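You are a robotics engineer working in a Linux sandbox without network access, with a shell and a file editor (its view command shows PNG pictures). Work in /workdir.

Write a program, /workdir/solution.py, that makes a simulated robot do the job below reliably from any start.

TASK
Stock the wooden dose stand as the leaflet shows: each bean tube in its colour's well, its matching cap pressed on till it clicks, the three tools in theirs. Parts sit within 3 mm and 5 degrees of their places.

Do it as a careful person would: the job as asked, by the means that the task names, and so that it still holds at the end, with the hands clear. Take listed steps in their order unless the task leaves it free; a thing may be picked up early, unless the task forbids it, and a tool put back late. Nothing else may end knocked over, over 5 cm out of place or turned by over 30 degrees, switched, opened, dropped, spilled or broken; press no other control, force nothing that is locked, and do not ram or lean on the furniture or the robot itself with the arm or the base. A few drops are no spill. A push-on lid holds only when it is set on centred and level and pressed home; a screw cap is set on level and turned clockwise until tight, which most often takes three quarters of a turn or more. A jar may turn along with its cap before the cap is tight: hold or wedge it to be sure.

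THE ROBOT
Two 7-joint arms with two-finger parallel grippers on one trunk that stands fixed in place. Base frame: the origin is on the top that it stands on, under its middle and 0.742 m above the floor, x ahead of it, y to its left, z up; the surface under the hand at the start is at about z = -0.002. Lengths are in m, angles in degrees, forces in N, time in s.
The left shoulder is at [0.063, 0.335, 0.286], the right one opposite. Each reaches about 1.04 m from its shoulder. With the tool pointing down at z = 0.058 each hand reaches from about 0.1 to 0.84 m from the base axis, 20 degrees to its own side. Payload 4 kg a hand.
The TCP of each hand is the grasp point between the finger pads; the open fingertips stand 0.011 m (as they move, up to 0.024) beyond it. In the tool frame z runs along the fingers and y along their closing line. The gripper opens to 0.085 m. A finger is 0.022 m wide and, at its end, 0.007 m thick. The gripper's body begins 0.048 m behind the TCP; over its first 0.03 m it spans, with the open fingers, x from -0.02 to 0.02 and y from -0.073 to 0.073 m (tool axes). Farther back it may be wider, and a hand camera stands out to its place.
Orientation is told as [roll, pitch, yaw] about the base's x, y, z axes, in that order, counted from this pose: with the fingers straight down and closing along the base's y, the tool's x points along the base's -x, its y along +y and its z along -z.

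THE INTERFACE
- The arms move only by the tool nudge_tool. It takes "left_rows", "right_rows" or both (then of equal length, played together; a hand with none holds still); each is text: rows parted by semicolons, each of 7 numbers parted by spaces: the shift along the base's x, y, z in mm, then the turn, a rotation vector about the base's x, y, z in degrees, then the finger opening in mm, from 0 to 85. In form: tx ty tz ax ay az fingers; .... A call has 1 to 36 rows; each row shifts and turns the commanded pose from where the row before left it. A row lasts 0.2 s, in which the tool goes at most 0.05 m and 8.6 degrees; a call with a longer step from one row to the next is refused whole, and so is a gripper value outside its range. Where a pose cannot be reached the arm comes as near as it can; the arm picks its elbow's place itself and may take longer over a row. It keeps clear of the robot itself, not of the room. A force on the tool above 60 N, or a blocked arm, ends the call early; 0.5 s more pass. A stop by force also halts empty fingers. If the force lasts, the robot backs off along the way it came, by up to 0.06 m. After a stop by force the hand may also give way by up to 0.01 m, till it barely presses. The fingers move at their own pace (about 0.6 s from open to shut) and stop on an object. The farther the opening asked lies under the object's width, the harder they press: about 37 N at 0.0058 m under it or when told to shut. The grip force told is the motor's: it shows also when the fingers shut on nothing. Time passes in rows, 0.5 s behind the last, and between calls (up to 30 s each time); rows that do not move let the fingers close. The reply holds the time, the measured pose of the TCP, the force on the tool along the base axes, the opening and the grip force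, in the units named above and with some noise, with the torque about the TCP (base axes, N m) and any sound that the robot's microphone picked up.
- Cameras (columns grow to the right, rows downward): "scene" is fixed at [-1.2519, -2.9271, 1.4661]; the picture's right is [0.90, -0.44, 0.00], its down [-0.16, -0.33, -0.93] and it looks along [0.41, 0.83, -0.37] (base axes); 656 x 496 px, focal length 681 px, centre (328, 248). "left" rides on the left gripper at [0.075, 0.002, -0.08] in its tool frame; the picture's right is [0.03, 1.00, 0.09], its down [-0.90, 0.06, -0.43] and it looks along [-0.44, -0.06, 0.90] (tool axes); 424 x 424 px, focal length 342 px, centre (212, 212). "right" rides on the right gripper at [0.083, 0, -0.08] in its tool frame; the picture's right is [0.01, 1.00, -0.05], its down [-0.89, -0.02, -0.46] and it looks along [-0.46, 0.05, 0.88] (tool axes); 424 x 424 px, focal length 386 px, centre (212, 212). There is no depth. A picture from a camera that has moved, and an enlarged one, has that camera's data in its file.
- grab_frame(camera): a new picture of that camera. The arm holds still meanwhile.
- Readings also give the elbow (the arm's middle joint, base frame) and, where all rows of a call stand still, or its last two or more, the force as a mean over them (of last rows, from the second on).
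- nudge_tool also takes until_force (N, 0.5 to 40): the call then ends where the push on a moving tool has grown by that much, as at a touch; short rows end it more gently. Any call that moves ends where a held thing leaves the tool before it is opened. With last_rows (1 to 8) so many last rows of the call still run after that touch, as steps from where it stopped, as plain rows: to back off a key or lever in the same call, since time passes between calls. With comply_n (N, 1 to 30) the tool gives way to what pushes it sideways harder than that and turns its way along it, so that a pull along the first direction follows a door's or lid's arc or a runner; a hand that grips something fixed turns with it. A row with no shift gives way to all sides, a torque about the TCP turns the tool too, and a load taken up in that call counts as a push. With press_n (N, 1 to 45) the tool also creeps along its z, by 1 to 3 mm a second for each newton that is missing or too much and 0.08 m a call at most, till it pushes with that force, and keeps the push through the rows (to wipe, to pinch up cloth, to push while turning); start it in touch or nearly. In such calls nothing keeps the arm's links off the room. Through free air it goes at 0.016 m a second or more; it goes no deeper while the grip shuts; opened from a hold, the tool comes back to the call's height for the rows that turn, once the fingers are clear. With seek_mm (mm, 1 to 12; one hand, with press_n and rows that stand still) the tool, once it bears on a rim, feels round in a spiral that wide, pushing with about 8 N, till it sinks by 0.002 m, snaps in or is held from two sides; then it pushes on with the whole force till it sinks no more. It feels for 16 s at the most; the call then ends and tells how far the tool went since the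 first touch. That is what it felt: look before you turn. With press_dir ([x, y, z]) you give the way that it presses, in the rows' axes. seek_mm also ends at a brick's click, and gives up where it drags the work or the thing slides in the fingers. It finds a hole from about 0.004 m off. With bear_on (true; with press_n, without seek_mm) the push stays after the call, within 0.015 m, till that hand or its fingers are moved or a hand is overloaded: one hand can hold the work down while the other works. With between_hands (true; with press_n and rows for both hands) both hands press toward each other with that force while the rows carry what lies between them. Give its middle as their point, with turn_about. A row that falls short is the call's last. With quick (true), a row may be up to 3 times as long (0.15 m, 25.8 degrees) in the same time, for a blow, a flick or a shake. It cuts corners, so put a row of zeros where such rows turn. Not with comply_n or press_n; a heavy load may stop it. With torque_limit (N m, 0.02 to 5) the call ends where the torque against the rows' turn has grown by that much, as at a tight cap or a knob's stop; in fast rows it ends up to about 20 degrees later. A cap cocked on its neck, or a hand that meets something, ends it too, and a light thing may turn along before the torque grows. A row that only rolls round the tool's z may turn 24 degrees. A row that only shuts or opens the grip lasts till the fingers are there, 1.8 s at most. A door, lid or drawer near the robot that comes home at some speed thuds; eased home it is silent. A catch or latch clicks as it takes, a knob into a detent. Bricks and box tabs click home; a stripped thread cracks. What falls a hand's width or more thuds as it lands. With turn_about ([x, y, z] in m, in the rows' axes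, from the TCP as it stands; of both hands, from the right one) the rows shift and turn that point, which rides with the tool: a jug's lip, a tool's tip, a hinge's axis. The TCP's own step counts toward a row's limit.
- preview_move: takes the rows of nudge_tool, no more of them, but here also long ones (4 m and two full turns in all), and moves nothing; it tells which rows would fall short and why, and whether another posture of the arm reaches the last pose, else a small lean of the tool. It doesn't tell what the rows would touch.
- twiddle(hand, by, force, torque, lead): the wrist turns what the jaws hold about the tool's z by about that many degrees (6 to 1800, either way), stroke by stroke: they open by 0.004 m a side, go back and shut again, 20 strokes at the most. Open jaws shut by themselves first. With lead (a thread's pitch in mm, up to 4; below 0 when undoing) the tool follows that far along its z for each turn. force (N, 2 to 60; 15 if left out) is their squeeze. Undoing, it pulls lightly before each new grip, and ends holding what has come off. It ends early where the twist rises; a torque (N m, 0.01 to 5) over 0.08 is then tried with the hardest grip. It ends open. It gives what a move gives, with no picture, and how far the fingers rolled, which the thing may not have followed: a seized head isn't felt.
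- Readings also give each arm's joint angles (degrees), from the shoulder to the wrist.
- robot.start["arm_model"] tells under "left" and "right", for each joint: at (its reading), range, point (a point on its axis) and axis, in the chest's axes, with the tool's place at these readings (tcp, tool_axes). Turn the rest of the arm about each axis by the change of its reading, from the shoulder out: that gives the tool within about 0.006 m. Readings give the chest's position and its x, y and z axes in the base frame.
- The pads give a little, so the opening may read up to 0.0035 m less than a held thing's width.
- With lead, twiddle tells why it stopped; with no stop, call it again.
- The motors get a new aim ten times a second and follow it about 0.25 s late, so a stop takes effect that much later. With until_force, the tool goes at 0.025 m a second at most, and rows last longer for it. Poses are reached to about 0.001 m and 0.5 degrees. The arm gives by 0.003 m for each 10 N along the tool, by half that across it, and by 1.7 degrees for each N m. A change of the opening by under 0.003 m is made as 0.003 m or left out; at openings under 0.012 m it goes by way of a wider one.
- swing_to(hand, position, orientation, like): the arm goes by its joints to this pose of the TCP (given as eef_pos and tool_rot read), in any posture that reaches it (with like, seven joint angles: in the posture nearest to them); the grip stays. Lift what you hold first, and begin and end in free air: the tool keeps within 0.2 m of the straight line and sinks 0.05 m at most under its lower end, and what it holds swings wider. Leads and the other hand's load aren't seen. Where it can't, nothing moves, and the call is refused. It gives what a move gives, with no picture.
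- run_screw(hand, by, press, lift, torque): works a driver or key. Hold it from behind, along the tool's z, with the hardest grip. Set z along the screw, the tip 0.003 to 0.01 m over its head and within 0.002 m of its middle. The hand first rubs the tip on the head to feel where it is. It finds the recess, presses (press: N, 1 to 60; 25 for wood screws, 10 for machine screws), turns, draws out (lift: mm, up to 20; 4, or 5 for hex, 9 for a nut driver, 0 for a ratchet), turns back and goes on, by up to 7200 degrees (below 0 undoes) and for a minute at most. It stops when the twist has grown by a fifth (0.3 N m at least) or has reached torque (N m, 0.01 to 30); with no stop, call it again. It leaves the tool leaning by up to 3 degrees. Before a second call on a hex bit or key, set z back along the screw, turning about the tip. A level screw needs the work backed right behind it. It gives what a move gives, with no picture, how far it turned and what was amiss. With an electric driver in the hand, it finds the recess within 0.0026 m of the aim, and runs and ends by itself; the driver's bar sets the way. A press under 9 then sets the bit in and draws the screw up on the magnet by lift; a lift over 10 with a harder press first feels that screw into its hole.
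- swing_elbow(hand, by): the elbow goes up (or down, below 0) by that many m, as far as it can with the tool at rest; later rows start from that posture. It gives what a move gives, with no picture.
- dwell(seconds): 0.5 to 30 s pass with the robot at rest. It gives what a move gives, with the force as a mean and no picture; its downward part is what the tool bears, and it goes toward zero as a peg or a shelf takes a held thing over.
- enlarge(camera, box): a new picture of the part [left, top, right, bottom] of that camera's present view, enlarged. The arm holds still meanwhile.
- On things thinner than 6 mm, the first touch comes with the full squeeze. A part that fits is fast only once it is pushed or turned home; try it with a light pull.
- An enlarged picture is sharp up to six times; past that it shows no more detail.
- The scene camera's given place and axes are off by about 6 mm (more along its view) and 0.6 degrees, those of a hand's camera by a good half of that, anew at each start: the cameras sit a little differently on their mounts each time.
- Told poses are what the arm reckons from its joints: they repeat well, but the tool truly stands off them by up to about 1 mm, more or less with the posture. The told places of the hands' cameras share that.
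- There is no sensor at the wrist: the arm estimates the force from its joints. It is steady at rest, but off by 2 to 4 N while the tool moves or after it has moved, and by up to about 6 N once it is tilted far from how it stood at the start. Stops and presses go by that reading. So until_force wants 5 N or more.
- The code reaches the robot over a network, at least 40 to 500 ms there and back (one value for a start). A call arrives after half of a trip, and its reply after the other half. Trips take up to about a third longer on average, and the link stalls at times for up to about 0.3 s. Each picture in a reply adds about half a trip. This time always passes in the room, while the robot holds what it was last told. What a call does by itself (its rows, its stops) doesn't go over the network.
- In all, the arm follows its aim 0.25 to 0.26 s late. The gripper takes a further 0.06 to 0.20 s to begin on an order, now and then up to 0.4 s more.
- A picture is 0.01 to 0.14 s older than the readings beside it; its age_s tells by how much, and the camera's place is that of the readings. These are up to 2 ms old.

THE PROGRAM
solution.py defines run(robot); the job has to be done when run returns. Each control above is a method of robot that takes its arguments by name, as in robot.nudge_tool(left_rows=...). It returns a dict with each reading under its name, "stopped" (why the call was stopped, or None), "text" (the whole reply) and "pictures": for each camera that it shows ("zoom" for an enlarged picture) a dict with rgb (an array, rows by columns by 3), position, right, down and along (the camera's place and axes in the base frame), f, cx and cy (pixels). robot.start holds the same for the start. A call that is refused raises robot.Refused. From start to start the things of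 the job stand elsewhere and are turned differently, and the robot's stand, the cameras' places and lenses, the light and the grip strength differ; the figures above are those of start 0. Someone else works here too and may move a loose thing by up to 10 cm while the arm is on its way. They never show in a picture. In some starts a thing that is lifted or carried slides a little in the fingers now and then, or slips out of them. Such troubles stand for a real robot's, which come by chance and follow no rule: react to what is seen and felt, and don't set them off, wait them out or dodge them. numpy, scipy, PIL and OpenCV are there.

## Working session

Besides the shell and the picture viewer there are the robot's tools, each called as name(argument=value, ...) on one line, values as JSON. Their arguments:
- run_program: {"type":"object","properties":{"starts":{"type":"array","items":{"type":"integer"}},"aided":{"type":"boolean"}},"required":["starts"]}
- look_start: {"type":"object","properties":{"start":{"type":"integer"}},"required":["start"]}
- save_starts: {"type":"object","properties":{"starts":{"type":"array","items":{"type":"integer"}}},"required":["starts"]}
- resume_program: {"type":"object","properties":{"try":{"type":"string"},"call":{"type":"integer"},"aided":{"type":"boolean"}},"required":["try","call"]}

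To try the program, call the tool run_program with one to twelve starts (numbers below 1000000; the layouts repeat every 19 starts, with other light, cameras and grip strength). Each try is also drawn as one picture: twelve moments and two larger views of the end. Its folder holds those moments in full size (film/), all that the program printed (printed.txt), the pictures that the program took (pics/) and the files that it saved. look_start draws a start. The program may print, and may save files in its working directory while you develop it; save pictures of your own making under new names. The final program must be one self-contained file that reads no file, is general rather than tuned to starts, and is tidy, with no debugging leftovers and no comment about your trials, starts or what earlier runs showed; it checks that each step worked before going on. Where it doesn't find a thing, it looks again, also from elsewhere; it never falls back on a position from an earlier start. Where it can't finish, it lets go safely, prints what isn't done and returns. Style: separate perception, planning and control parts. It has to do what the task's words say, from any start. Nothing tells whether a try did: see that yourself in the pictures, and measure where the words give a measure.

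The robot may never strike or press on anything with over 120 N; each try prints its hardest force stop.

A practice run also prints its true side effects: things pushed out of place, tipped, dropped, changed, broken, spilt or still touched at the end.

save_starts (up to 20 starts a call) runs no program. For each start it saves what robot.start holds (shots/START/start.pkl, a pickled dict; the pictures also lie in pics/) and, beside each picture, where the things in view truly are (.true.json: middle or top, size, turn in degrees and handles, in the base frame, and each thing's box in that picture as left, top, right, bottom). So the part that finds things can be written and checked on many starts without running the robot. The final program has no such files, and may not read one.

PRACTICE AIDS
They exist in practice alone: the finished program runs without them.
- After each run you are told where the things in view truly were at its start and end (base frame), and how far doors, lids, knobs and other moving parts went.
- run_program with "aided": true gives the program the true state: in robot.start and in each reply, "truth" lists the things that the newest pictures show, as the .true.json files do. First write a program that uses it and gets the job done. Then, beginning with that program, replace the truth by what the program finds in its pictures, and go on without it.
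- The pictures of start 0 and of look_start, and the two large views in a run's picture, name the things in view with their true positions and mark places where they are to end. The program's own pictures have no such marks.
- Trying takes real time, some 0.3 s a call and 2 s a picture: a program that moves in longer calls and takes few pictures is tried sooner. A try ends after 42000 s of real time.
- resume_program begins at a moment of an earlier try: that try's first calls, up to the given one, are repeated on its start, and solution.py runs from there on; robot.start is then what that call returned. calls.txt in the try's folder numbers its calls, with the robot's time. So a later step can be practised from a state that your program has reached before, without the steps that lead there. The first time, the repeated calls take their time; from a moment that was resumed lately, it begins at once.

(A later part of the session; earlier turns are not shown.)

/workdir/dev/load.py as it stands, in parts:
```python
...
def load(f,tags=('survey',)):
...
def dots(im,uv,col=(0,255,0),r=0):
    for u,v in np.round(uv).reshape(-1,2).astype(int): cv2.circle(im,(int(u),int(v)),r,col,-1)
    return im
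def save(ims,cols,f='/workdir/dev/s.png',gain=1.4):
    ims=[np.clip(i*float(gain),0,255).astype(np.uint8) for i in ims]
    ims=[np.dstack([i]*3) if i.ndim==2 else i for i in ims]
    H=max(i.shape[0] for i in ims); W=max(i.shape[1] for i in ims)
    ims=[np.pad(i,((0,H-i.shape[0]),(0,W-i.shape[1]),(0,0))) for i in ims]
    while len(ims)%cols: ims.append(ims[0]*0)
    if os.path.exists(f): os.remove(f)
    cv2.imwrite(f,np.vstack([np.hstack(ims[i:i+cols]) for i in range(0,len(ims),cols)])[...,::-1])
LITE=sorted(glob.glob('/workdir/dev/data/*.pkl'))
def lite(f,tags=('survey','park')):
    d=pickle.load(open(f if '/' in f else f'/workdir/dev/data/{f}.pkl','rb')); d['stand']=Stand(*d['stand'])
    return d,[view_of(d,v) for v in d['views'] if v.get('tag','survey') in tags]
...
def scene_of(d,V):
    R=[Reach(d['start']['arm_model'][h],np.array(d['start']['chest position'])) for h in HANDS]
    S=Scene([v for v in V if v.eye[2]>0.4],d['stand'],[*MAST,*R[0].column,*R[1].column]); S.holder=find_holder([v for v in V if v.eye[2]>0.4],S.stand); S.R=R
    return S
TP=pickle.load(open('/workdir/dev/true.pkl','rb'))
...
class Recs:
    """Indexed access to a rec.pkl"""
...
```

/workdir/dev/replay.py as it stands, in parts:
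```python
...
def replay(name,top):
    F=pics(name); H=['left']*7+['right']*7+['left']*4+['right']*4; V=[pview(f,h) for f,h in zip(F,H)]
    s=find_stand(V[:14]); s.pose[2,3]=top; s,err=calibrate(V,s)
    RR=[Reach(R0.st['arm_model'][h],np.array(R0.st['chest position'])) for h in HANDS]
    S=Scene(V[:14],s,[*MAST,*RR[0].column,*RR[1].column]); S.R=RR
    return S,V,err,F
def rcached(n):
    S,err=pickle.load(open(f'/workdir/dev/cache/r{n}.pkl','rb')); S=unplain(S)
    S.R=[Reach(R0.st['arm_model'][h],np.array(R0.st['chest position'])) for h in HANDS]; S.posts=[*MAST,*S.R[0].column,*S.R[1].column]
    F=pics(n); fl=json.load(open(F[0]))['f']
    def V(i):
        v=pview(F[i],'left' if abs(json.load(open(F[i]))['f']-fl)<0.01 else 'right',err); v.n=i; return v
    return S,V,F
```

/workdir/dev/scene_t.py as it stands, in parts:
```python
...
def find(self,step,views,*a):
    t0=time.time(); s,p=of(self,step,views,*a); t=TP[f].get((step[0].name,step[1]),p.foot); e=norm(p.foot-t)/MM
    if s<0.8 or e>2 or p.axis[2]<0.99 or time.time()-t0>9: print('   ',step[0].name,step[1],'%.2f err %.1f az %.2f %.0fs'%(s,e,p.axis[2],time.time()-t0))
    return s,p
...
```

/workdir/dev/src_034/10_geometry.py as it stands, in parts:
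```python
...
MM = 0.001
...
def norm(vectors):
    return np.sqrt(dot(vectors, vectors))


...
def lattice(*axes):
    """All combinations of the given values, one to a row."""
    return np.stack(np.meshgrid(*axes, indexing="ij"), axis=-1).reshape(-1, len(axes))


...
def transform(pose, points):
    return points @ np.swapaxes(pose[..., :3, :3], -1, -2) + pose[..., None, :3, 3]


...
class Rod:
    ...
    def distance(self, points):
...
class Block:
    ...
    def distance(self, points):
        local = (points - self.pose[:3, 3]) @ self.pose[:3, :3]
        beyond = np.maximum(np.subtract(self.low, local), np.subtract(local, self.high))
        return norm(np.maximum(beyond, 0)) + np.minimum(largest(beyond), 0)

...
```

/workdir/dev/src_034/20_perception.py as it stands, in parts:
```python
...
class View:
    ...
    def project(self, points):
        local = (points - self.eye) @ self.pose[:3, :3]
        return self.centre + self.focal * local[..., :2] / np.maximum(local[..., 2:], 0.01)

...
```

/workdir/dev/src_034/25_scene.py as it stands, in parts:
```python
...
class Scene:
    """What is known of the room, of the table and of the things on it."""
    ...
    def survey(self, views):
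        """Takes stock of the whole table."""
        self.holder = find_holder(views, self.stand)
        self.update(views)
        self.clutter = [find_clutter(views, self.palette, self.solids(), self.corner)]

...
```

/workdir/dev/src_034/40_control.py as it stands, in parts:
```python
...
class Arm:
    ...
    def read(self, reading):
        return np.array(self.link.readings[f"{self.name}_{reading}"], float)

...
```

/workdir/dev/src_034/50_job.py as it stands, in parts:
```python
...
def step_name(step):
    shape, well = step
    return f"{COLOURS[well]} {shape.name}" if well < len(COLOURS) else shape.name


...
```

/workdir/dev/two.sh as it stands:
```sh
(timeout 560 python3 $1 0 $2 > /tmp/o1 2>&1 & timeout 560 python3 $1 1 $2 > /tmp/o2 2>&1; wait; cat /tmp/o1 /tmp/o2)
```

View /workdir/dev/s.png

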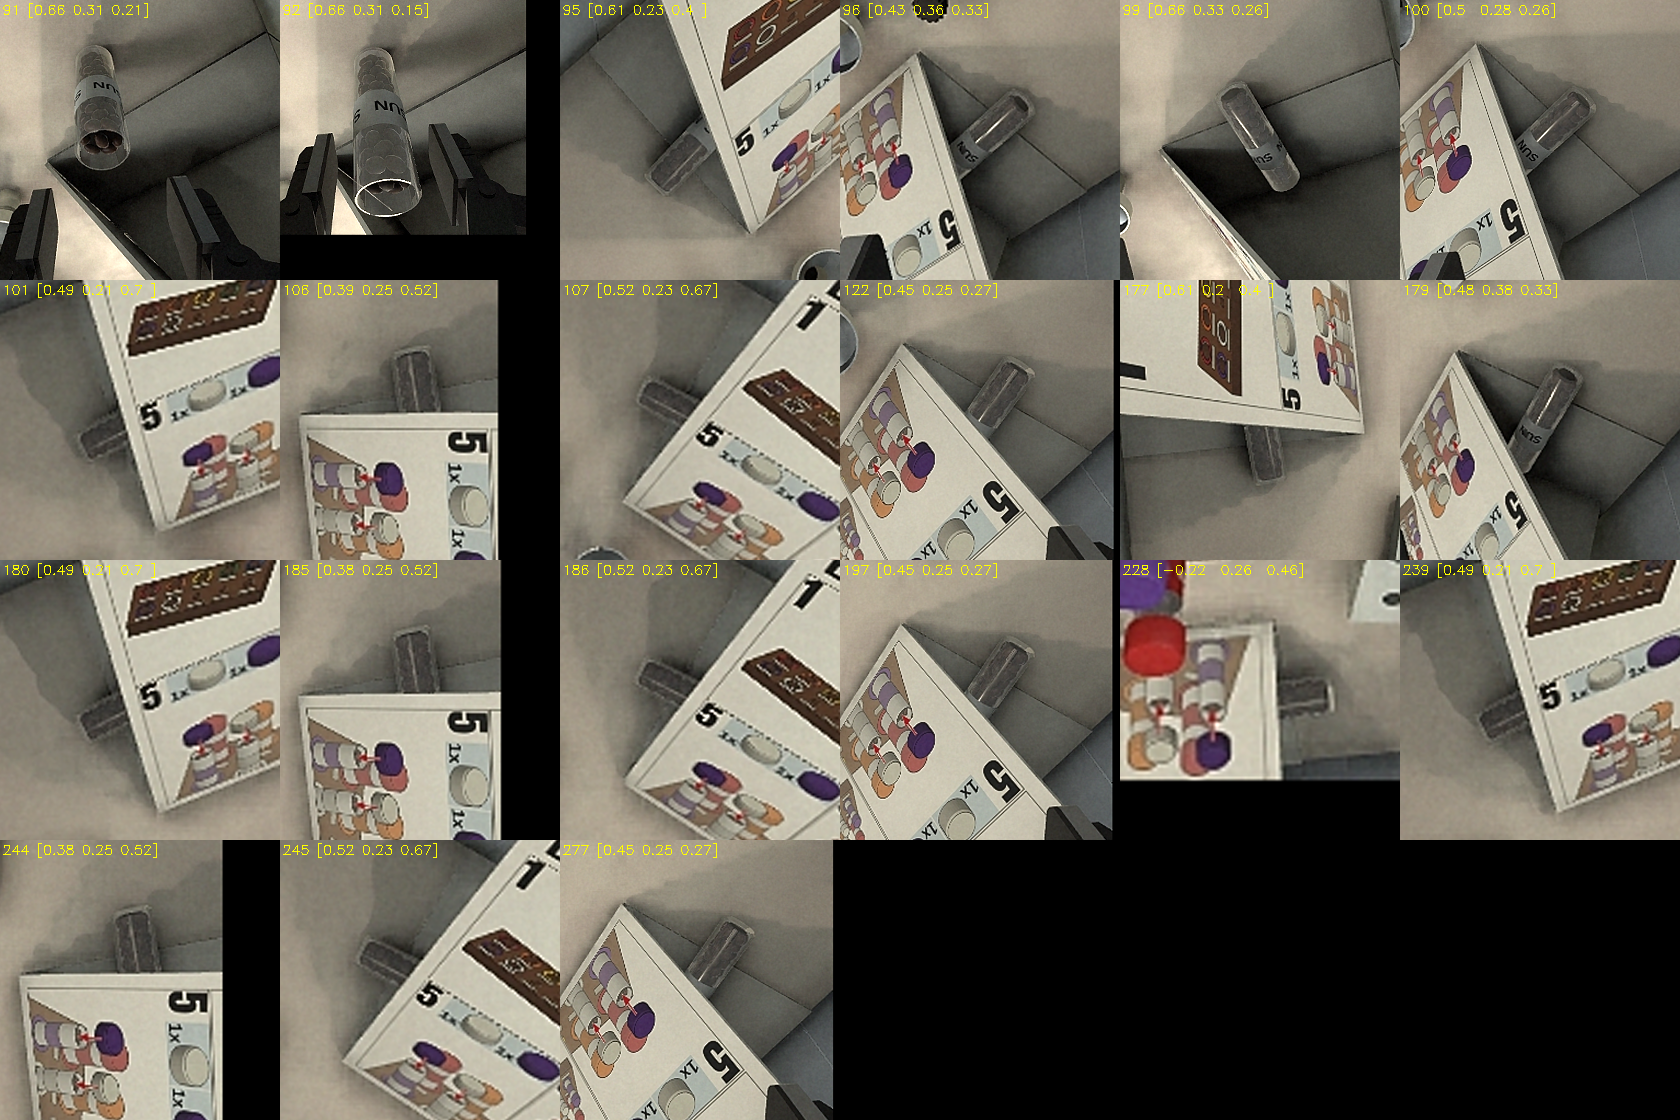

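```bash
cd /workdir && cat > /tmp/t10.py <<'E'
exec(open('/workdir/dev/replay.py').read())
S,V,F=rcached('034_172'); L=S.leaflets[0]; ims=[]
for i in (91,99,179,100):
    v=V(i); im=cv2.resize(v.rgb,None,fx=2,fy=2,interpolation=cv2.INTER_CUBIC); im=255*(np.clip(im,0,255)/255)**0.6
    P=lattice(np.arange(0.53,0.73,0.02),[0.176],[S.floor]); dots(im,v.project(P)*2+0.5,(0,255,0),2)
    P=transform(L.pose,lattice([0],[L.high[1]],np.arange(0,L.high[2],0.02))); dots(im,v.project(P)*2+0.5,(255,0,0),2)
    ims.append(im)
save(ims,2,gain=1)
R=Recs('033_149')
print([t for t in R[0]['truth'] if 'leaf' in t['name']])
E
python3 /tmp/t10.py; cat src/10_geometry.py | sed -n 105,202p; cat src/24_clutter.py; sed -n 1,120p src/20_perception.py
```

```text
[]
    return frame(position=shift) @ pose


def pivoted(turn, pivot, shift=0.0):
    """The motion that turns about a point and then shifts."""
    return frame(turn, pivot - turn @ pivot + shift)


def transform(pose, points):
    return points @ np.swapaxes(pose[..., :3, :3], -1, -2) + pose[..., None, :3, 3]


def rotation_between(start, end):
    """The rotation vector, in base axes, that turns one pose into the other."""
    return Rotation.from_matrix(end[:3, :3] @ start[:3, :3].T).as_rotvec()


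@dataclass(eq=False)
class Rod:
    """A solid cylinder between two points."""
    start: np.ndarray
    end: np.ndarray
    radius: float

    def distance(self, points):
        axis = unit(self.end - self.start)
        offset = points - (self.start + self.end) / 2
        along = offset @ axis
        across = np.sqrt(np.maximum(dot(offset, offset) - along ** 2, 0)) - self.radius
        beyond = np.abs(along) - norm(self.end - self.start) / 2
        return (np.hypot(np.maximum(across, 0), np.maximum(beyond, 0))
                + np.minimum(np.maximum(across, beyond), 0))

    def points(self):
        """Points on both rims."""
        rim = self.radius * circle(self.end - self.start)
        return np.vstack([self.start + rim, self.end + rim])


@dataclass(eq=False)
class Block:
    """A solid box between two corners, given in the frame of its pose."""
    pose: np.ndarray
    low: tuple
    high: tuple

    def distance(self, points):
        local = (points - self.pose[:3, 3]) @ self.pose[:3, :3]
        beyond = np.maximum(np.subtract(self.low, local), np.subtract(local, self.high))
        return norm(np.maximum(beyond, 0)) + np.minimum(largest(beyond), 0)

    def points(self, step=np.inf):
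        """Points on the surface, at most this far apart; by default the corners."""
        counts = np.maximum(np.ceil(np.subtract(self.high, self.low) / step), 1).astype(int)
        share = lattice(*(np.linspace(0, 1, count + 1) for count in counts))
        share = share[((share == 0) | (share == 1)).any(axis=1)]
        return transform(self.pose, self.low + share * np.subtract(self.high, self.low))


class Cloud:
    """Things of unknown shape, as the points that they fill."""

    def __init__(self, points, radius):
        self.tree = cKDTree(points)
        self.radius = radius

    def distance(self, points):
        return self.tree.query(points, distance_upper_bound=0.12)[0] - self.radius

    def without(self, rod):
        """The cloud without its points in a rod and over it."""
        level = self.tree.data * (1, 1, 0) + (rod.start + rod.end) / 2 * UP
        return Cloud(self.tree.data[rod.distance(level) > 0.02], self.radius)


def finger_reach(opening):
    """How far the fingertips stand beyond the TCP; they swing forward on links as they shut."""
    return np.sqrt(0.0571 ** 2 - (opening / 2 - 0.0049) ** 2) - 0.0327


def finger_blocks(opening):
    """The pads, finger ends and links of both fingers, in the tool frame."""
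    tip, pad = finger_reach(opening), opening / 2
    knuckle, root = np.array([0, pad + 0.031, tip - 0.045]), np.array([0, 0.070, -0.070])
    link = unit(root - knuckle)
    link_pose = frame(np.column_stack([[1, 0, 0], link, np.cross([1, 0, 0], link)]), knuckle)
    blocks = []
    for side in (frame(), frame(turned(np.pi))):
        blocks += [
            Block(side, (-0.011, pad, tip - 0.007), (0.011, pad + 0.0075, tip)),
            Block(side, (-0.0115, pad, tip - 0.040), (0.0115, pad + 0.0145, tip - 0.007)),
            Block(side, (-0.018, pad, tip - 0.060), (0.018, pad + 0.013, tip - 0.039)),
            Block(side, (-0.0135, pad, tip - 0.055), (0.0135, pad + 0.027, tip - 0.041)),
            Block(side @ link_pose, (-0.0135, 0, -0.014), (0.0135, norm(root - knuckle), 0)),
        ]
    return blocks


def find_clutter(views, palette, known, corner):
    """The other things on the table: the space above it through which no view sees it bare."""
    step = 0.01
    cells = level_grid(((0.0, 0.8), (-0.7, 0.6)), step, corner[2, 3] + 0.015)[:, :, None]
    cells = cells + np.arange(0, 0.28, step)[:, None] * UP
    taken = (transform(np.linalg.inv(corner), cells)[..., :2] < -0.04).all(axis=-1)
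    votes = np.zeros(taken.shape)
    for view in views:
        pixels, shown = view.project(cells[taken]), view.shows(cells[taken])
        explained = cv2.dilate(view.silhouette(known), np.ones((11, 11)))
        votes[taken] += shown & (sample(explained, pixels) < 0.5)
        taken[taken] = ~shown | (sample(palette.busy(view), pixels) > 0.5)
    taken = ndimage.binary_opening(taken & (votes >= 2), np.ones((3, 3, 1)))
    return Cloud(cells[np.logical_and.accumulate(taken, axis=2)], step / 2)


# ==================================================================================================
# Perception
# ==================================================================================================

def sample(image, pixels):
    """The image's values at these pixels, interpolated; zero outside of it."""
    flat = pixels.reshape(-1, 2).astype(np.float32)
    padded = np.vstack([flat, np.zeros((1024 - len(flat) % 1024, 2), np.float32)])
    values = cv2.remap(image, padded.reshape(-1, 1024, 2), None, cv2.INTER_LINEAR)
    values = values.reshape((-1,) + image.shape[2:])[:len(flat)]
    return values.reshape(pixels.shape[:-1] + image.shape[2:])


def blur(image, sigma):
    return cv2.GaussianBlur(image, (0, 0), sigma)


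def ramp(values, low, high):
    """Zero at low, one at high, and level beyond them."""
    return np.clip((values - low) / (high - low), 0, 1)


def camera_pose(picture):
    axes = np.column_stack([picture["right"], picture["down"], picture["along"]])
    return frame(Rotation.from_matrix(axes).as_matrix(), picture["position"])


class View:
    """A picture from a hand's camera, and where the camera was."""

    def __init__(self, picture, hand, mount, opening):
        self.hand = hand
        self.rgb = np.asarray(picture["rgb"], np.float32)
        self.focal = picture["f"]
        self.centre = np.array([picture["cx"], picture["cy"]]) - 0.5
        self.told = self.pose = camera_pose(picture)
        self.edge_fields = {}
        self.open = np.zeros(self.rgb.shape[:2], np.float32)
        self.open[3:-3, 3:-3] = 1
        tool = self.told @ np.linalg.inv(mount)
        self.open *= 1 - self.silhouette(replace(block, pose=tool @ block.pose)
                                         for block in finger_blocks(opening))

    @property
    def eye(self):
        return self.pose[:3, 3]

    @cached_property
    def smooth(self):
        return blur(self.rgb, 0.8)

    @cached_property
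    def shade(self):
        """The brightness of each pixel against that of the bright things around it."""
        grey = self.smooth.mean(axis=-1)
        size = 0.15 * self.focal / max(self.eye[2] - 0.05, 0.15)
        around = ndimage.percentile_filter(grey[6::12, 6::12], 80, size=int(size / 12))
        return grey / (cv2.resize(blur(around, 1), grey.shape[::-1]) + 1)

    @cached_property
    def gradients(self):
        tones = np.log(self.smooth + 25)
        return [cv2.Sobel(tones, -1, *order, scale=1 / 8) for order in ((1, 0), (0, 1))]

    def silhouette(self, solids):
        image = np.zeros(self.rgb.shape[:2], np.float32)
        for solid in solids:
            corners = self.project(solid.points()).astype(np.int32)
            cv2.fillConvexPoly(image, cv2.convexHull(corners), 1)
        return image

    def project(self, points):
        local = (points - self.eye) @ self.pose[:3, :3]
        return self.centre + self.focal * local[..., :2] / np.maximum(local[..., 2:], 0.01)

    def pixel_size(self, point):
        return max((point - self.eye) @ self.pose[:3, 2], 0.01) / self.focal

    def shows(self, points):
        return sample(self.open, self.project(points)) > 0.99

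    def colours(self, points):
        return sample(self.rgb, self.project(points))

    def edge_field(self, reach):
        """At each pixel the doubled direction of the edge within reach, scaled by its clarity."""
        if reach not in self.edge_fields:
            gx, gy = self.gradients
            xx, xy, yy = (blur(dot(a, b), reach) for a, b in ((gx, gx), (gx, gy), (gy, gy)))
            floor = 0.012 ** 2 + 3 * np.quantile(xx + yy, 0.3)
            self.edge_fields[reach] = np.dstack([yy - xx, -2 * xy]) / (xx + yy + floor)[..., None]
        return self.edge_fields[reach]

    def edge_support(self, points, tangents, reach=1):
        """From -1 to 1: how well an edge runs along each tangent."""
        pixels = self.project(points)
        u, v = np.moveaxis(self.project(points + MM * tangents) - pixels, -1, 0)
        cosine, sine = np.moveaxis(sample(self.edge_field(reach), pixels), -1, 0)
        return (cosine * (u * u - v * v) + sine * 2 * u * v) / (u * u + v * v + 1e-9)

    def edge_offsets(self, points, tangents, window):
        """The direction across each expected edge, how far off it is seen, and how distinctly."""
        across = unit(np.cross(tangents, points - self.eye))
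        pixel = self.pixel_size(points.mean(axis=0))
        steps = np.linspace(-1, 1, 41) * max(window, 2.5 * pixel)
        lines = points[:, None] + steps[:, None] * across[:, None]
        values = sum(self.colours(lines + slide * pixel * tangents[:, None])
                     for slide in (-2, -1, 0, 1, 2)) / 5
        sigma = max(1.0, 0.8 * pixel / (steps[1] - steps[0]))
        slopes = ndimage.gaussian_filter1d(values, sigma, 1, order=1, mode="nearest")
        slope = norm(slopes / (values.mean(axis=1, keepdims=True) + 25))
        contrast = slope * max(sigma, 1.4 * pixel / (steps[1] - steps[0])) * 2.5
        peaks = slope == ndimage.maximum_filter1d(slope, 3, 1)
        peaks[:, [0, 1, -2, -1]] = False
        merit = peaks * contrast / (contrast + 0.25) * np.exp(-(steps / steps[-1]) ** 2)
        best, rows = merit.argmax(axis=1), np.arange(len(points))
        distinct = ramp(contrast[rows, best], 0.03, 0.3) * peaks[rows, best]
        return across, steps[best], distinct * self.shows(lines[rows, best])
```

View /workdir/dev/s.png

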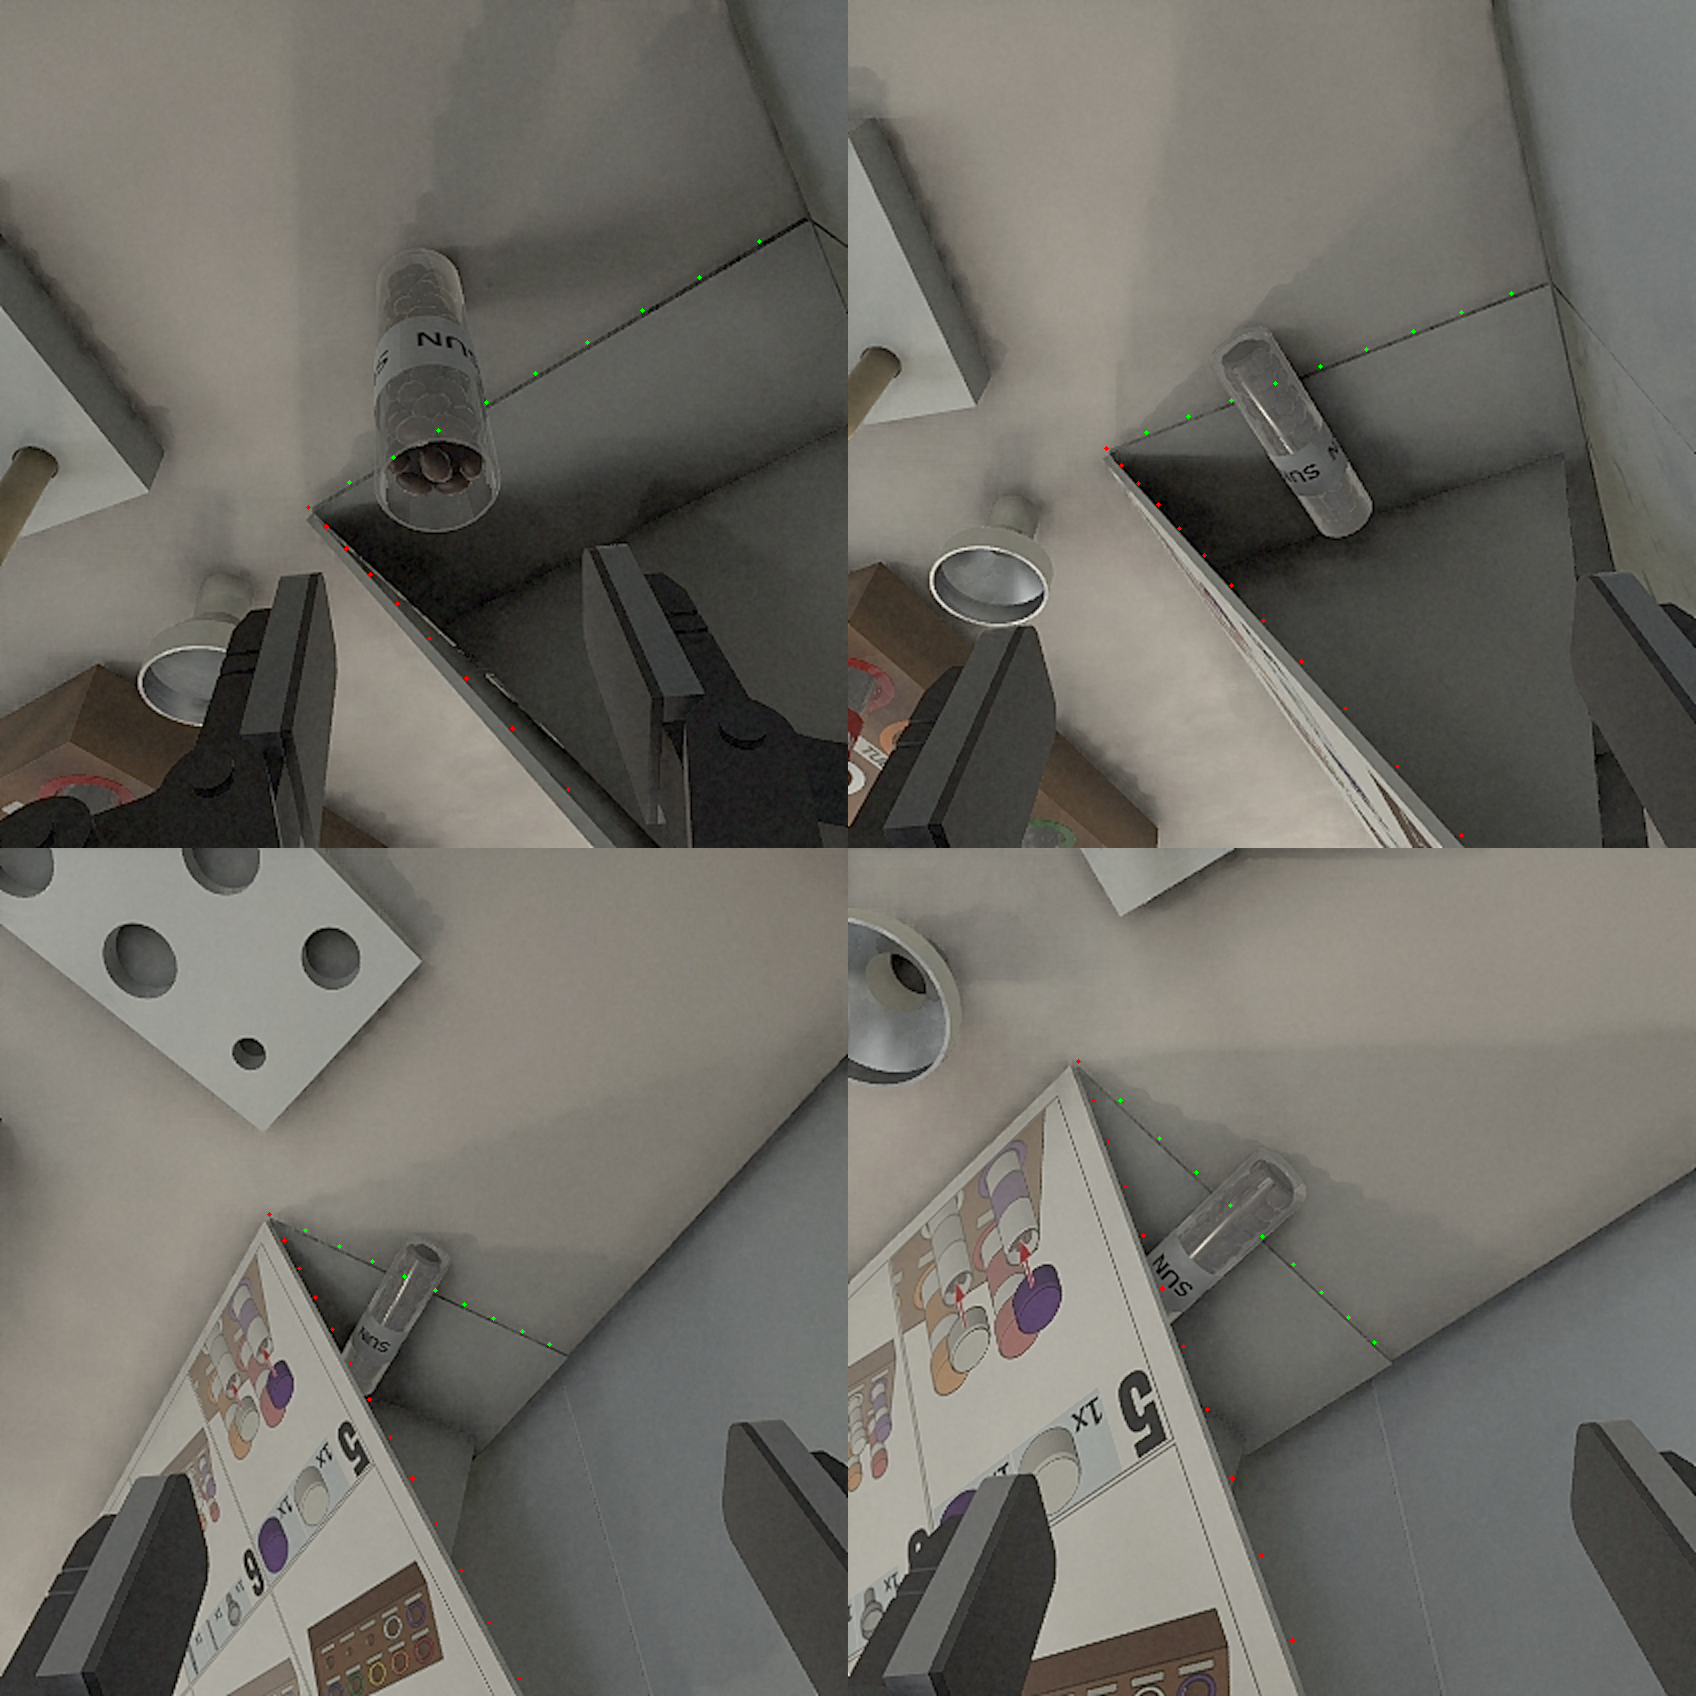

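```bash
cd /workdir; grep -n "def in_sight" -A16 src/*.py | cut -d- -f3- ; grep -n "in_sight" src/*.py; sed -n 1,80p src/30_planning.py; sed -n 135,195p src/30_planning.py; sed -n 45,86p src/10_geometry.py; grep -n WORK_AREA src/*
```

```text
src/21_stand.py:1:def in_sight(points, eye, solids, steps=24):
    """Whether the eye's way to each point is free of these solids, tried in so many steps."""
    shape, points = points.shape[:-1], points.reshape(-1, 3)
    lengths = 1.5 * MM + 0.3 * np.linspace(0, 1, steps) ** 2
    ways = points + np.minimum.outer(lengths, norm(eye - points))[..., None] * unit(eye - points)
    extent = norm(points - points[:1]).max(initial=0)
    free = np.ones(len(points), bool)
    for solid in solids:
        close = ways[(solid.distance(ways[:, :1]) <= extent).any(axis=1)]
        if len(close):
            free &= (solid.distance(close) > 0).all(axis=0)
    return free.reshape(shape)


def robust_step(jacobian, offsets, weights, tolerance, spread, taken):
    """The parameter step that explains the offsets; all steps together stay near the spread."""
    step = np.zeros(jacobian.shape[1])
src/21_stand.py:1:def in_sight(points, eye, solids, steps=24):
src/21_stand.py:93:    seen = view.shows(points) & in_sight(points, view.eye, solids)
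src/23_parts.py:104:                seen = view.shows(ring) & in_sight(ring, view.eye, solids)
src/23_parts.py:157:    weights = [view.shows(group) & in_sight(group, view.eye, solids, steps) for group in points]
src/23_parts.py:173:            batch = batch[in_sight(guesses[batch].middle, view.eye, screens, 8)]
src/23_parts.py:235:        seen = view.shows(points[-1]) & in_sight(points[-1], view.eye, solids)
src/23_parts.py:255:    return points, across, offsets, weights * in_sight(points, view.eye, solids)
# ==================================================================================================
# Planning
# ==================================================================================================

FULL_OPENING = 0.085
ELBOW_DRIFT = 0.02
# Places along the arm's two links toward the elbow, and the room each needs as the elbow drifts.
LINK_SHARES = np.linspace(0.2, 1, 5)
LINK_RADII = np.array([0.047, 0.047, 0.05, 0.065, 0.08]) + ELBOW_DRIFT * LINK_SHARES
ROW_SHIFT = 0.042
ROW_TURN = 8 * DEG

MAST = (
    Rod(np.zeros(3), 0.085 * UP, 0.052),
    Block(frame(), (-0.12, -0.026, 0.08), (0.072, 0.036, 0.105)),
    Rod(np.array([-0.005, 0.0, 0.1]), np.array([-0.2, 0.01, 0.78]), 0.025),
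)


@dataclass
class Hull:
    """Balls in the tool frame that stand for the hand and for what it holds."""
    centres: np.ndarray
    radii: np.ndarray

    def __add__(self, other):
        return Hull(np.vstack([self.centres, other.centres]), np.hstack([self.radii, other.radii]))

    @staticmethod
    def around(points, radius):
        return Hull(points, np.full(len(points), radius))


@lru_cache(maxsize=None)
def hand_hull(opening):
    tool = frame()
    palm = Block(tool, (-0.02, -0.04, -0.1), (0.02, 0.04, -0.048))
    connector = Block(tool, (-0.055, -0.02, -0.125), (-0.03, 0.02, -0.082))
    camera = Block(tool, (0.063, -0.024, -0.12), (0.106, 0.024, -0.076))
    wrist_camera = Block(tool, (0.04, -0.046, -0.175), (0.08, 0.046, -0.13))
    hull = Hull.around(np.outer([-0.125, -0.15, -0.18, -0.21, -0.24], UP), 0.048)
    hull += Hull.around(np.outer([-0.275, -0.31], UP), 0.062)
    for block in (palm, connector, camera, wrist_camera):
        hull += Hull.around(block.points(0.025), 5 * MM)
    for block, step in zip(finger_blocks(opening), itertools.cycle((8, 12, 19, 14, 14))):
        hull += Hull.around(block.points(step * MM), step * MM / 10)
    return hull


def part_hull(part):
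    heights = np.linspace(0, part.shape.height, 2 + int(part.shape.height / 0.012))
    rim = part.scale * circle(part.axis)
    return Hull.around(np.vstack([part.at(height) + part.shape.radius_at(height) * rim
                                  for height in heights]), MM)


def loaded_hulls(opening, load):
    """The hand with its load, and the load as far down between the pads as it may slide."""
    slid = replace(load, foot=load.foot + load.shape.slip_room * UP)
    return [hand_hull(round(opening, 3)) + part_hull(load), part_hull(slid)]


def clearance(points, radii, obstacles):
    """The least gap between any ball and any obstacle, for each stack of balls."""
    return np.min([(obstacle.distance(points) - radii).min(axis=-1) for obstacle in obstacles], 0)


class Reach:
    """What one arm can do with its elbow up."""

    def __init__(self, model, chest):
        joints = np.array(model["point"]) + chest
        self.joints = list(zip(joints, np.array(model["axis"]), np.array(model["at"]) * DEG))
        self.tool = frame(np.array(model["tool_axes"]).T, model["tcp"] + chest)
        self.foot = joints[0] * (1, 1, 0)
        self.shoulder = self.foot + joints[1, 2] * UP
        self.upper_arm = norm(joints[3] - joints[1])
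        self.forearm = norm(joints[5] - joints[3])
        self.hand = norm(self.tool[:3, 3] - joints[5])
        self.limits = (np.array(model["range"])[:, 1] - (5, 5, 5, 2, 40, 5, 12)) * DEG
        for (point, axis, start), angle in zip(self.joints, angles):
            points.append(chain[:3] @ np.r_[point, 1])
            axes.append(chain[:3, :3] @ axis)
            chain = chain @ pivoted(Rotation.from_rotvec(axis * (angle - start)).as_matrix(), point)
        return np.array(points), np.array(axes), chain @ self.tool

    def steady_count(self, angles, poses):
        """How many of the poses the arm passes before its elbow may have drifted too far sideways.
        On its own it turns the joints as little as it can, but less surely so as the hand leans."""
        for count, pose in enumerate(poses):
            for _ in range(3):
                points, axes, tool = self.posture(angles)
                jacobian = np.hstack([np.cross(axes, tool[:3, 3] - points), axes]).T
                miss = np.r_[pose[:3, 3] - tool[:3, 3], rotation_between(tool, pose)]
                angles = angles + np.linalg.pinv(jacobian) @ miss
            doubt = 0.035 * angle_between(pose[:3, 2], poses[0, :3, 2])
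            if norm(points[3] - self.elbow(pose)) + doubt > ELBOW_DRIFT:
                return count
        return len(poses)

    def body(self, pose):
        """The arm as an obstacle to the other one."""
        wrist, elbow, fingers = self.wrist(pose), self.elbow(pose), pose[:3, 2]
        return [*self.column, Rod(self.shoulder, elbow, 0.08), Rod(elbow, wrist, 0.08),
                Rod(wrist - 0.06 * fingers, pose[:3, 3] + 0.03 * fingers, 0.08),
                Block(pose, (0, -0.06, -0.19), (0.12, 0.06, -0.06))]

    def coordinates(self, pose, roll=np.pi):
        """The wrist's bearing and radius; the tool's height, roll (near this), tilt and bank."""
        offset = (self.wrist(pose) - self.foot)[..., :2]
        yaw, tilt, bank = tool_angles(pose)
        roll = roll + wrap(yaw - bearing(offset) - roll)
        return np.stack([bearing(offset), norm(offset), pose[..., 2, 3], roll, tilt, bank], -1)

    def pose(self, coordinates):
        direction, radius, height, roll, tilt, bank = np.moveaxis(coordinates, -1, 0)
        wrist = self.foot + radius[..., None] * heading(direction)
        pose = tool_pose(wrist, direction + roll, tilt, bank)
        pose[..., :2, 3] += self.hand * pose[..., :2, 2]
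        pose[..., 2, 3] = height
        return pose

    def sweep(self, corners, pace=1.0):
        """Poses a row apart along a polygon in the arm's coordinates, eased in and out."""
        poses = []
        for start, end in zip(corners, corners[1:]):
            fine = self.pose(np.linspace(start, end, 9))
            rows = 8 * max(max(norm(b[:3, 3] - a[:3, 3]) / ROW_SHIFT,
                               norm(rotation_between(a, b)) / ROW_TURN)
                           for a, b in zip(fine, fine[1:]))
            if rows > 0.01 or not poses:
                poses.extend(self.pose(start + eased(rows / pace)[:, None] * (end - start)))
        return np.array(poses)


def eased(rows):
    """Shares of a way that is so many full rows long, with a half step at either end."""
    steps = np.r_[0.5, np.ones(max(int(np.ceil(rows)) - 1, 0)), 0.5]
    return np.cumsum(steps) / steps.sum()



def wrap(angle):
    return (angle + np.pi) % (2 * np.pi) - np.pi


def heading(angle):
    """The level unit vector at this angle from the base's x."""
    return np.stack([np.cos(angle), np.sin(angle), np.zeros_like(angle)], axis=-1)


def bearing(vectors):
    return np.arctan2(vectors[..., 1], vectors[..., 0])


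def angle_between(first, second):
    return np.arccos(np.clip(dot(unit(first), unit(second)), -1, 1))


def angle_about(axis, first, second):
    return np.arctan2(dot(np.cross(first, second), axis), dot(first, second))


def circle(axis, count=12):
    """Unit vectors all round an axis."""
    around = heading(np.linspace(0, 2 * np.pi, count, endpoint=False))
    return around[:, :2] @ np.linalg.svd(axis[None])[2][1:]


def lattice(*axes):
    """All combinations of the given values, one to a row."""
    return np.stack(np.meshgrid(*axes, indexing="ij"), axis=-1).reshape(-1, len(axes))


def frame(rotation=np.eye(3), position=(0.0, 0.0, 0.0)):
    position = np.asarray(position, float)
    pose = np.zeros(np.broadcast_shapes(rotation.shape[:-2], position.shape[:-1]) + (4, 4))
    pose[..., :3, :3] = rotation
    pose[..., :3, 3] = position
    pose[..., 3, 3] = 1
    return pose


src/21_stand.py:39:WORK_AREA = ((-0.04, 0.8), (-0.6, 0.62))
src/21_stand.py:45:    grid = level_grid(WORK_AREA, step, STAND_HEIGHT - 4 * MM)
src/25_scene.py:109:        table = level_grid(WORK_AREA, 3 * MM, self.floor).reshape(-1, 3)
src/25_scene.py:128:        space = lattice(*(np.arange(*span, 6 * MM) for span in (*WORK_AREA, (0.012, 0.13))))
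```

```bash
cd /workdir && diff -rq src dev/src_034; ls dev dev/data dev/cache; cat dev/srch.py | head -40; cat dev/restsim.py; sed -n 84,154p src/21_stand.py
```

```text
dev:
build.sh
cache
cal.py
cams.pkl
capdata.py
close.py
cmp.py
cover.py
data
ed.py
elbow_run.py
elbow_t.py
ends.py
ep.py
eps
eps_t.py
explore_t.py
follow_t.py
grain_t.py
inhand.py
ins.py
lg.sh
lib0.py
lite.py
load.py
m0.png
m1.png
m2.png
meas.py
mkeps.py
mkroutes.py
mksights.py
mont.py
phys_run.py
plan2.py
plantest.py
prof.py
replay.py
restsim.py
room.pkl
room.py
route_t.py
routes0.pkl
routes1.pkl
s.png
scene_t.py
sheet.py
show.py
sights.pkl
slide_t.py
sm.py
src_018
src_019
src_024
src_027
src_034
srch.py
stand_t.py
survey_run.py
topsim.py
tp.py
true.pkl
two.sh
wrap.py

dev/cache:
009_0.pkl
009_11.pkl
009_12.pkl
009_14.pkl
009_16.pkl
009_4.pkl
009_5.pkl
009_6.pkl
013_0.pkl
014_20.pkl
014_21.pkl
014_28.pkl
014_32.pkl
014_33.pkl
014_34.pkl
r029_158.pkl
r029_162.pkl
r034_172.pkl

dev/data:
009_0.pkl
009_11.pkl
009_12.pkl
009_14.pkl
009_16.pkl
009_4.pkl
009_5.pkl
009_6.pkl
013_0.pkl
014_20.pkl
014_21.pkl
014_28.pkl
014_32.pkl
014_33.pkl
014_34.pkl
exec(open('/workdir/dev/load.py').read())
TP=pickle.load(open('/workdir/dev/true.pkl','rb')); RM=pickle.load(open('/workdir/dev/room.pkl','rb'))
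for f in LITE[int(sys.argv[1])::int(sys.argv[2])]:
    d,V=lite(f); s=d['stand']; pal=Palette(V,s); lf,ho=Block(*RM[f][1]),Block(*RM[f][2]); out=[]; found=[]; t0=time.time()
    for sh,w in [(x,i) for i in range(7) for x in (TUBE,CAP)]+[(BRUSH,8),(MISTER,7),(FUNNEL,9)]:
        p=Part(sh,s.scale,np.zeros(3),UP,w); feet=level_grid(WORK_AREA,2.5*MM,s.table_height).reshape(-1,3)
        feet[ho.distance(feet+MM*UP)<0,2]+=0.006
        feet=feet[clearance(feet[:,None]+0.008*UP,0,[s.block,lf,*MAST,*[q.rod for q in found]])>p.radius*0.7]
        feet=feet[hinted(V,p,pal,feet+sh.cue_height*s.scale*UP)>0.45]
        G=replace(p,foot=feet,axis=np.tile(UP,(len(feet),1))); sc=score_guesses(V,G,pal,[ho],[lf,*MAST])
        if not len(sc): out.append(f'{sh.name}{w} none'); continue
        found.append(G[sc.argmax()]); t=TP[f].get((sh.name,w),found[-1].foot); near=norm(feet-t)<0.012
        fs=np.where(near,0,sc); out.append('%s%d %.2f/%.2f%s'%(sh.name[0],w,sc[near].max(initial=0),fs.max(),'@%.2f,%.2f'%tuple(feet[fs.argmax(),:2]) if fs.max()>0.6*sc[near].max(initial=0) else '')+(' n%d'%len(feet) if len(feet)>4000 else ''))
    print(f[-10:-4],'%.0fs'%(time.time()-t0),' '.join(out),flush=True)
exec(open('/workdir/dev/load.py').read())
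import collections
names=sorted(os.path.basename(f)[:-4] for f in glob.glob('/workdir/dev/cache/0*.pkl'))
def case(seed):
    rng=np.random.default_rng(seed); S=cached(names[seed%len(names)]); k=rng.integers(17); st=STEPS[k]
    for s in STEPS[:k]: S.parts[s]=S.stand.seat(*s)
    p=S.parts.pop(st); seat=S.stand.seat(*st); sh=st[0]; obs=S.obstacles()
    gap=lambda q:clearance(np.vstack([part_hull(q).centres,q.middle]),0,obs)
    while 1:
        m=p.foot+(seat.foot-p.foot)*max(rng.uniform(-0.3,1),0)+rng.normal(0,0.04,3); m[2]=S.floor
        for b in S.supports:
            if b.distance(m+0.005*UP)<0: m[2]=b.pose[2,3]
        att=rng.choice(['up','down','lie']) if sh is CAP else rng.choice(['down','lie','lie']) if sh is FUNNEL else 'lie'
        sl=lying_slope(sh); yaw=rng.uniform(0,7)
        ax={'up':UP,'down':-UP,'lie':turned(yaw,np.pi/2-sl)[:,2]}[att]
        q=replace(p,axis=ax,foot=m-ax*sh.height/2*p.scale); q=replace(q,foot=q.foot+(m[2]+0.0003-part_hull(q).centres[:,2].min())*UP)
        if gap(q)<0 or m[0]<0: continue
        if att=='lie' and sh is not FUNNEL:
            for _ in range(int(rng.exponential(0.02 if sh is BRUSH else 0.07)/0.002)):
                r=replace(q,foot=q.foot+0.002*heading(yaw+np.pi/2))
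                if gap(r)<0 or r.middle[0]<0 or (m[2]>S.floor and clearance((r.middle*(1,1,0)+(m[2]-0.002)*UP)[None],0,S.supports)>0): break
                q=r
        S.parts[st]=q
        return S,q,seat,att,m[2]>S.floor
def first(S,q,seat,plan):
    opts=sorted([(c.merit,i,n,c) for i in (0,1) for n,c in enumerate(plan(planner_of(S,i,q.step),q,seat))],key=lambda o:-o[0])
    return opts[0] if opts else None
if __name__=='__main__':
    C=collections.Counter(); t0=time.time(); seeds=[int(x) for x in sys.argv[2].split(',')] if len(sys.argv)>2 else range(2000)
    for seed in seeds[int(sys.argv[1])::2]:
        if time.time()-t0>400: break
        S,q,seat,att,on=case(seed); o=first(S,q,seat,Planner.picks); kind='pick'
        if not o: o=first(S,q,seat,Planner.drags); kind='drag'
        if not o:
            loose=[s for s,n in S.parts.items() if s!=q.step and not S.is_seated(s) and q.rod.distance(part_hull(n).centres).min()<0.06]
            for s in loose: S.parts.pop(s)
            o=loose and (first(S,q,seat,Planner.picks) or first(S,q,seat,Planner.drags)); kind='clear' if o else 'NONE'
        C[q.shape.name,kind]+=1
        if not o:
            obs=S.obstacles(q.step); g=[b.distance(part_hull(q).centres).min() for b in obs]; j=int(np.argmin(g))
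            nm='stand' if j==0 else 'holder' if j==1 else 'leaflet' if obs[j] in S.leaflets else 'post' if obs[j] in S.posts else type(obs[j]).__name__
            print(seed,q.shape.name,att,'on' if on else '',q.middle.round(2),'yaw %.0f'%(bearing(q.axis)/DEG),nm,'%.0f'%(g[j]/MM),flush=True)
    print(sorted(C.items()))
def stand_outline(stand, view, solids):
    """The edges of the wells and of the stand's top that a view shows past the solids."""
    points, tangents = (list(column) for column in well_outline(stand))
    corners = stand.block.points()[[1, 5, 7, 3]]
    for start, end in zip(corners, np.roll(corners, -1, axis=0)):
        if np.cross(end - start, view.eye - start)[2] > 0:
            points.extend(np.linspace(start, end, int(norm(end - start) / (4 * MM))))
            tangents += [unit(end - start)] * (len(points) - len(tangents))
    points, tangents = np.array(points), np.array(tangents)
    seen = view.shows(points) & in_sight(points, view.eye, solids)
    return points[seen], tangents[seen]


def match_stand(stand, views, solids, span):
    """The place within this span at which the views bear out the stand's edges best."""
    step = 3 * max(view.pixel_size(stand.pose[:3, 3]) for view in views)
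    offsets = step * np.arange(-int(span / step), int(span / step) + 1)
    shifts, yaws = lattice(offsets, offsets, [0.0]), offsets / STAND_CORNERS[1, 1]
    support = -4 * np.hypot.outer(offsets, norm(shifts)) / span
    for view in views:
        points, tangents = stand_outline(stand, view, solids)
        for row, turn in zip(support, turned(yaws)):
            places = stand.pose[:3, 3] + (points - stand.pose[:3, 3]) @ turn.T + shifts[:, None]
            row += view.edge_support(places, tangents @ turn.T, 1.5).sum(axis=1)
    turn, shift = np.unravel_index(support.argmax(), support.shape)
    return stepped_stand(stand, *shifts[shift, :2], yaws[turn])


def fit_stand(stand, views, solids):
    """Shifts and turns the stand a little, till its edges lie on those in the views."""
    spread, taken = np.array([2 * MM, 2 * MM, DEG]), np.zeros(3)
    for window in np.array([3, 2, 1.5, 1]) * MM:
        rows = [np.zeros((0, 5))]
        for view in views:
            points, tangents = stand_outline(stand, view, solids)
            if len(points):
                across, offsets, weights = view.edge_offsets(points, tangents, window)
                jacobian = stand_jacobian(stand, points, across)[:, :3]
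                rows.append(np.column_stack([jacobian, offsets, weights]))
        rows = np.vstack(rows)
        step = robust_step(rows[:, :3], rows[:, 3], rows[:, 4] / 2, window / 3, spread, taken)
        taken += step
        stand = stepped_stand(stand, *step)
    return stand


def calibrate(views, stand):
    """Fits the stand and each camera's error to all views; corrects the views' poses."""
    spread = np.r_[0.02, 0.02, 0.1, 0.001 * MM, 0.05, np.tile([4 * MM] * 3 + [0.4 * DEG] * 3, 2)]
    taken = np.zeros(len(spread))
    for window in np.array([7, 6, 5, 4, 3, 3, 2, 2]) * MM:
        rows = []
        for view in (view for view in views if view.shows(stand.wells).sum() >= 3):
            points, tangents = well_outline(stand)
            across, offsets, weights = view.edge_offsets(points, tangents, window)
            camera = np.zeros((len(points), len(HANDS), 2, 3))
            motion = np.stack([across, np.cross(points - view.eye, across)], axis=1)
            camera[:, HANDS.index(view.hand)] = -motion @ view.pose[:3, :3]
            rows.append(np.column_stack([stand_jacobian(stand, points, across),
                                         camera.reshape(len(points), -1), offsets, weights]))
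        rows = np.vstack(rows)
        step = robust_step(rows[:, :-2], rows[:, -2], rows[:, -1] / 5, window / 3, spread, taken)
        taken += step
        stand = stepped_stand(stand, *step[:5])
        errors = {hand: frame(Rotation.from_rotvec(error[3:]).as_matrix(), error[:3])
                  for hand, error in zip(HANDS, taken[5:].reshape(-1, 6))}
        for view in views:
            view.pose = view.told @ errors[view.hand]
    return stand, errors
```

```bash
cd /workdir && cat > dev/surv_t.py <<'E'
# survey regression: errors, doubts, scores, clutter size
exec(open('/workdir/dev/load.py').read())
_find=Scene.find; SC={}
def find(self,step,*a):
    r=_find(self,step,*a); SC[step]=r[0]; return r
Scene.find=find
for f in LITE[int(sys.argv[1])::2]:
    d,V=lite(f); S=scene_of(d,V); t=time.time(); S.survey(V); T=TP[f]
    E={s:norm(p.foot-T[s[0].name,s[1]])/MM for s,p in S.parts.items() if (s[0].name,s[1]) in T}
    C=S.clutter[0].tree.data; L=S.leaflets[0]; near=(replace(L,high=(0.12,*L.high[1:])).distance(C)<0.04).sum()
    print(f[-10:-4],'%.0fs'%(time.time()-t),'n',len(S.parts),'err %.1f'%max(E.values()),'doubt',[step_name(s) for s in S.doubtful],'score min %.2f mean %.2f'%(min(SC.values()),np.mean(list(SC.values()))),'clutter',len(C),near,flush=True)
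E
sh dev/two.sh dev/surv_t.py | tee /tmp/surv_base.txt
```

```text
/009_0 28s n 17 err 1.3 doubt [] score min 1.00 mean 1.12 clutter 1851 0
009_12 20s n 17 err 1.2 doubt [] score min 1.01 mean 1.14 clutter 1158 0
009_16 24s n 17 err 2.5 doubt [] score min 0.79 mean 1.07 clutter 1861 0
/009_5 22s n 17 err 1.1 doubt [] score min 0.97 mean 1.17 clutter 1258 0
/013_0 21s n 17 err 1.3 doubt [] score min 0.97 mean 1.13 clutter 1963 0
014_21 20s n 17 err 1.4 doubt [] score min 0.96 mean 1.17 clutter 976 0
014_32 21s n 17 err 1.7 doubt [] score min 0.85 mean 1.05 clutter 1810 0
014_34 19s n 17 err 1.6 doubt [] score min 0.85 mean 1.13 clutter 1530 0
009_11 27s n 17 err 1.5 doubt [] score min 0.89 mean 1.14 clutter 1658 0
009_14 23s n 17 err 1.3 doubt [] score min 0.97 mean 1.15 clutter 1614 0
/009_4 23s n 17 err 1.4 doubt [] score min 0.90 mean 1.13 clutter 2088 0
/009_6 25s n 17 err 2.0 doubt [] score min 0.94 mean 1.15 clutter 1366 0
014_20 23s n 17 err 1.8 doubt [] score min 1.00 mean 1.12 clutter 2031 0
014_28 22s n 17 err 2.9 doubt [] score min 0.84 mean 1.11 clutter 1466 0
014_33 21s n 17 err 1.4 doubt [] score min 0.94 mean 1.14 clutter 1705 0
```

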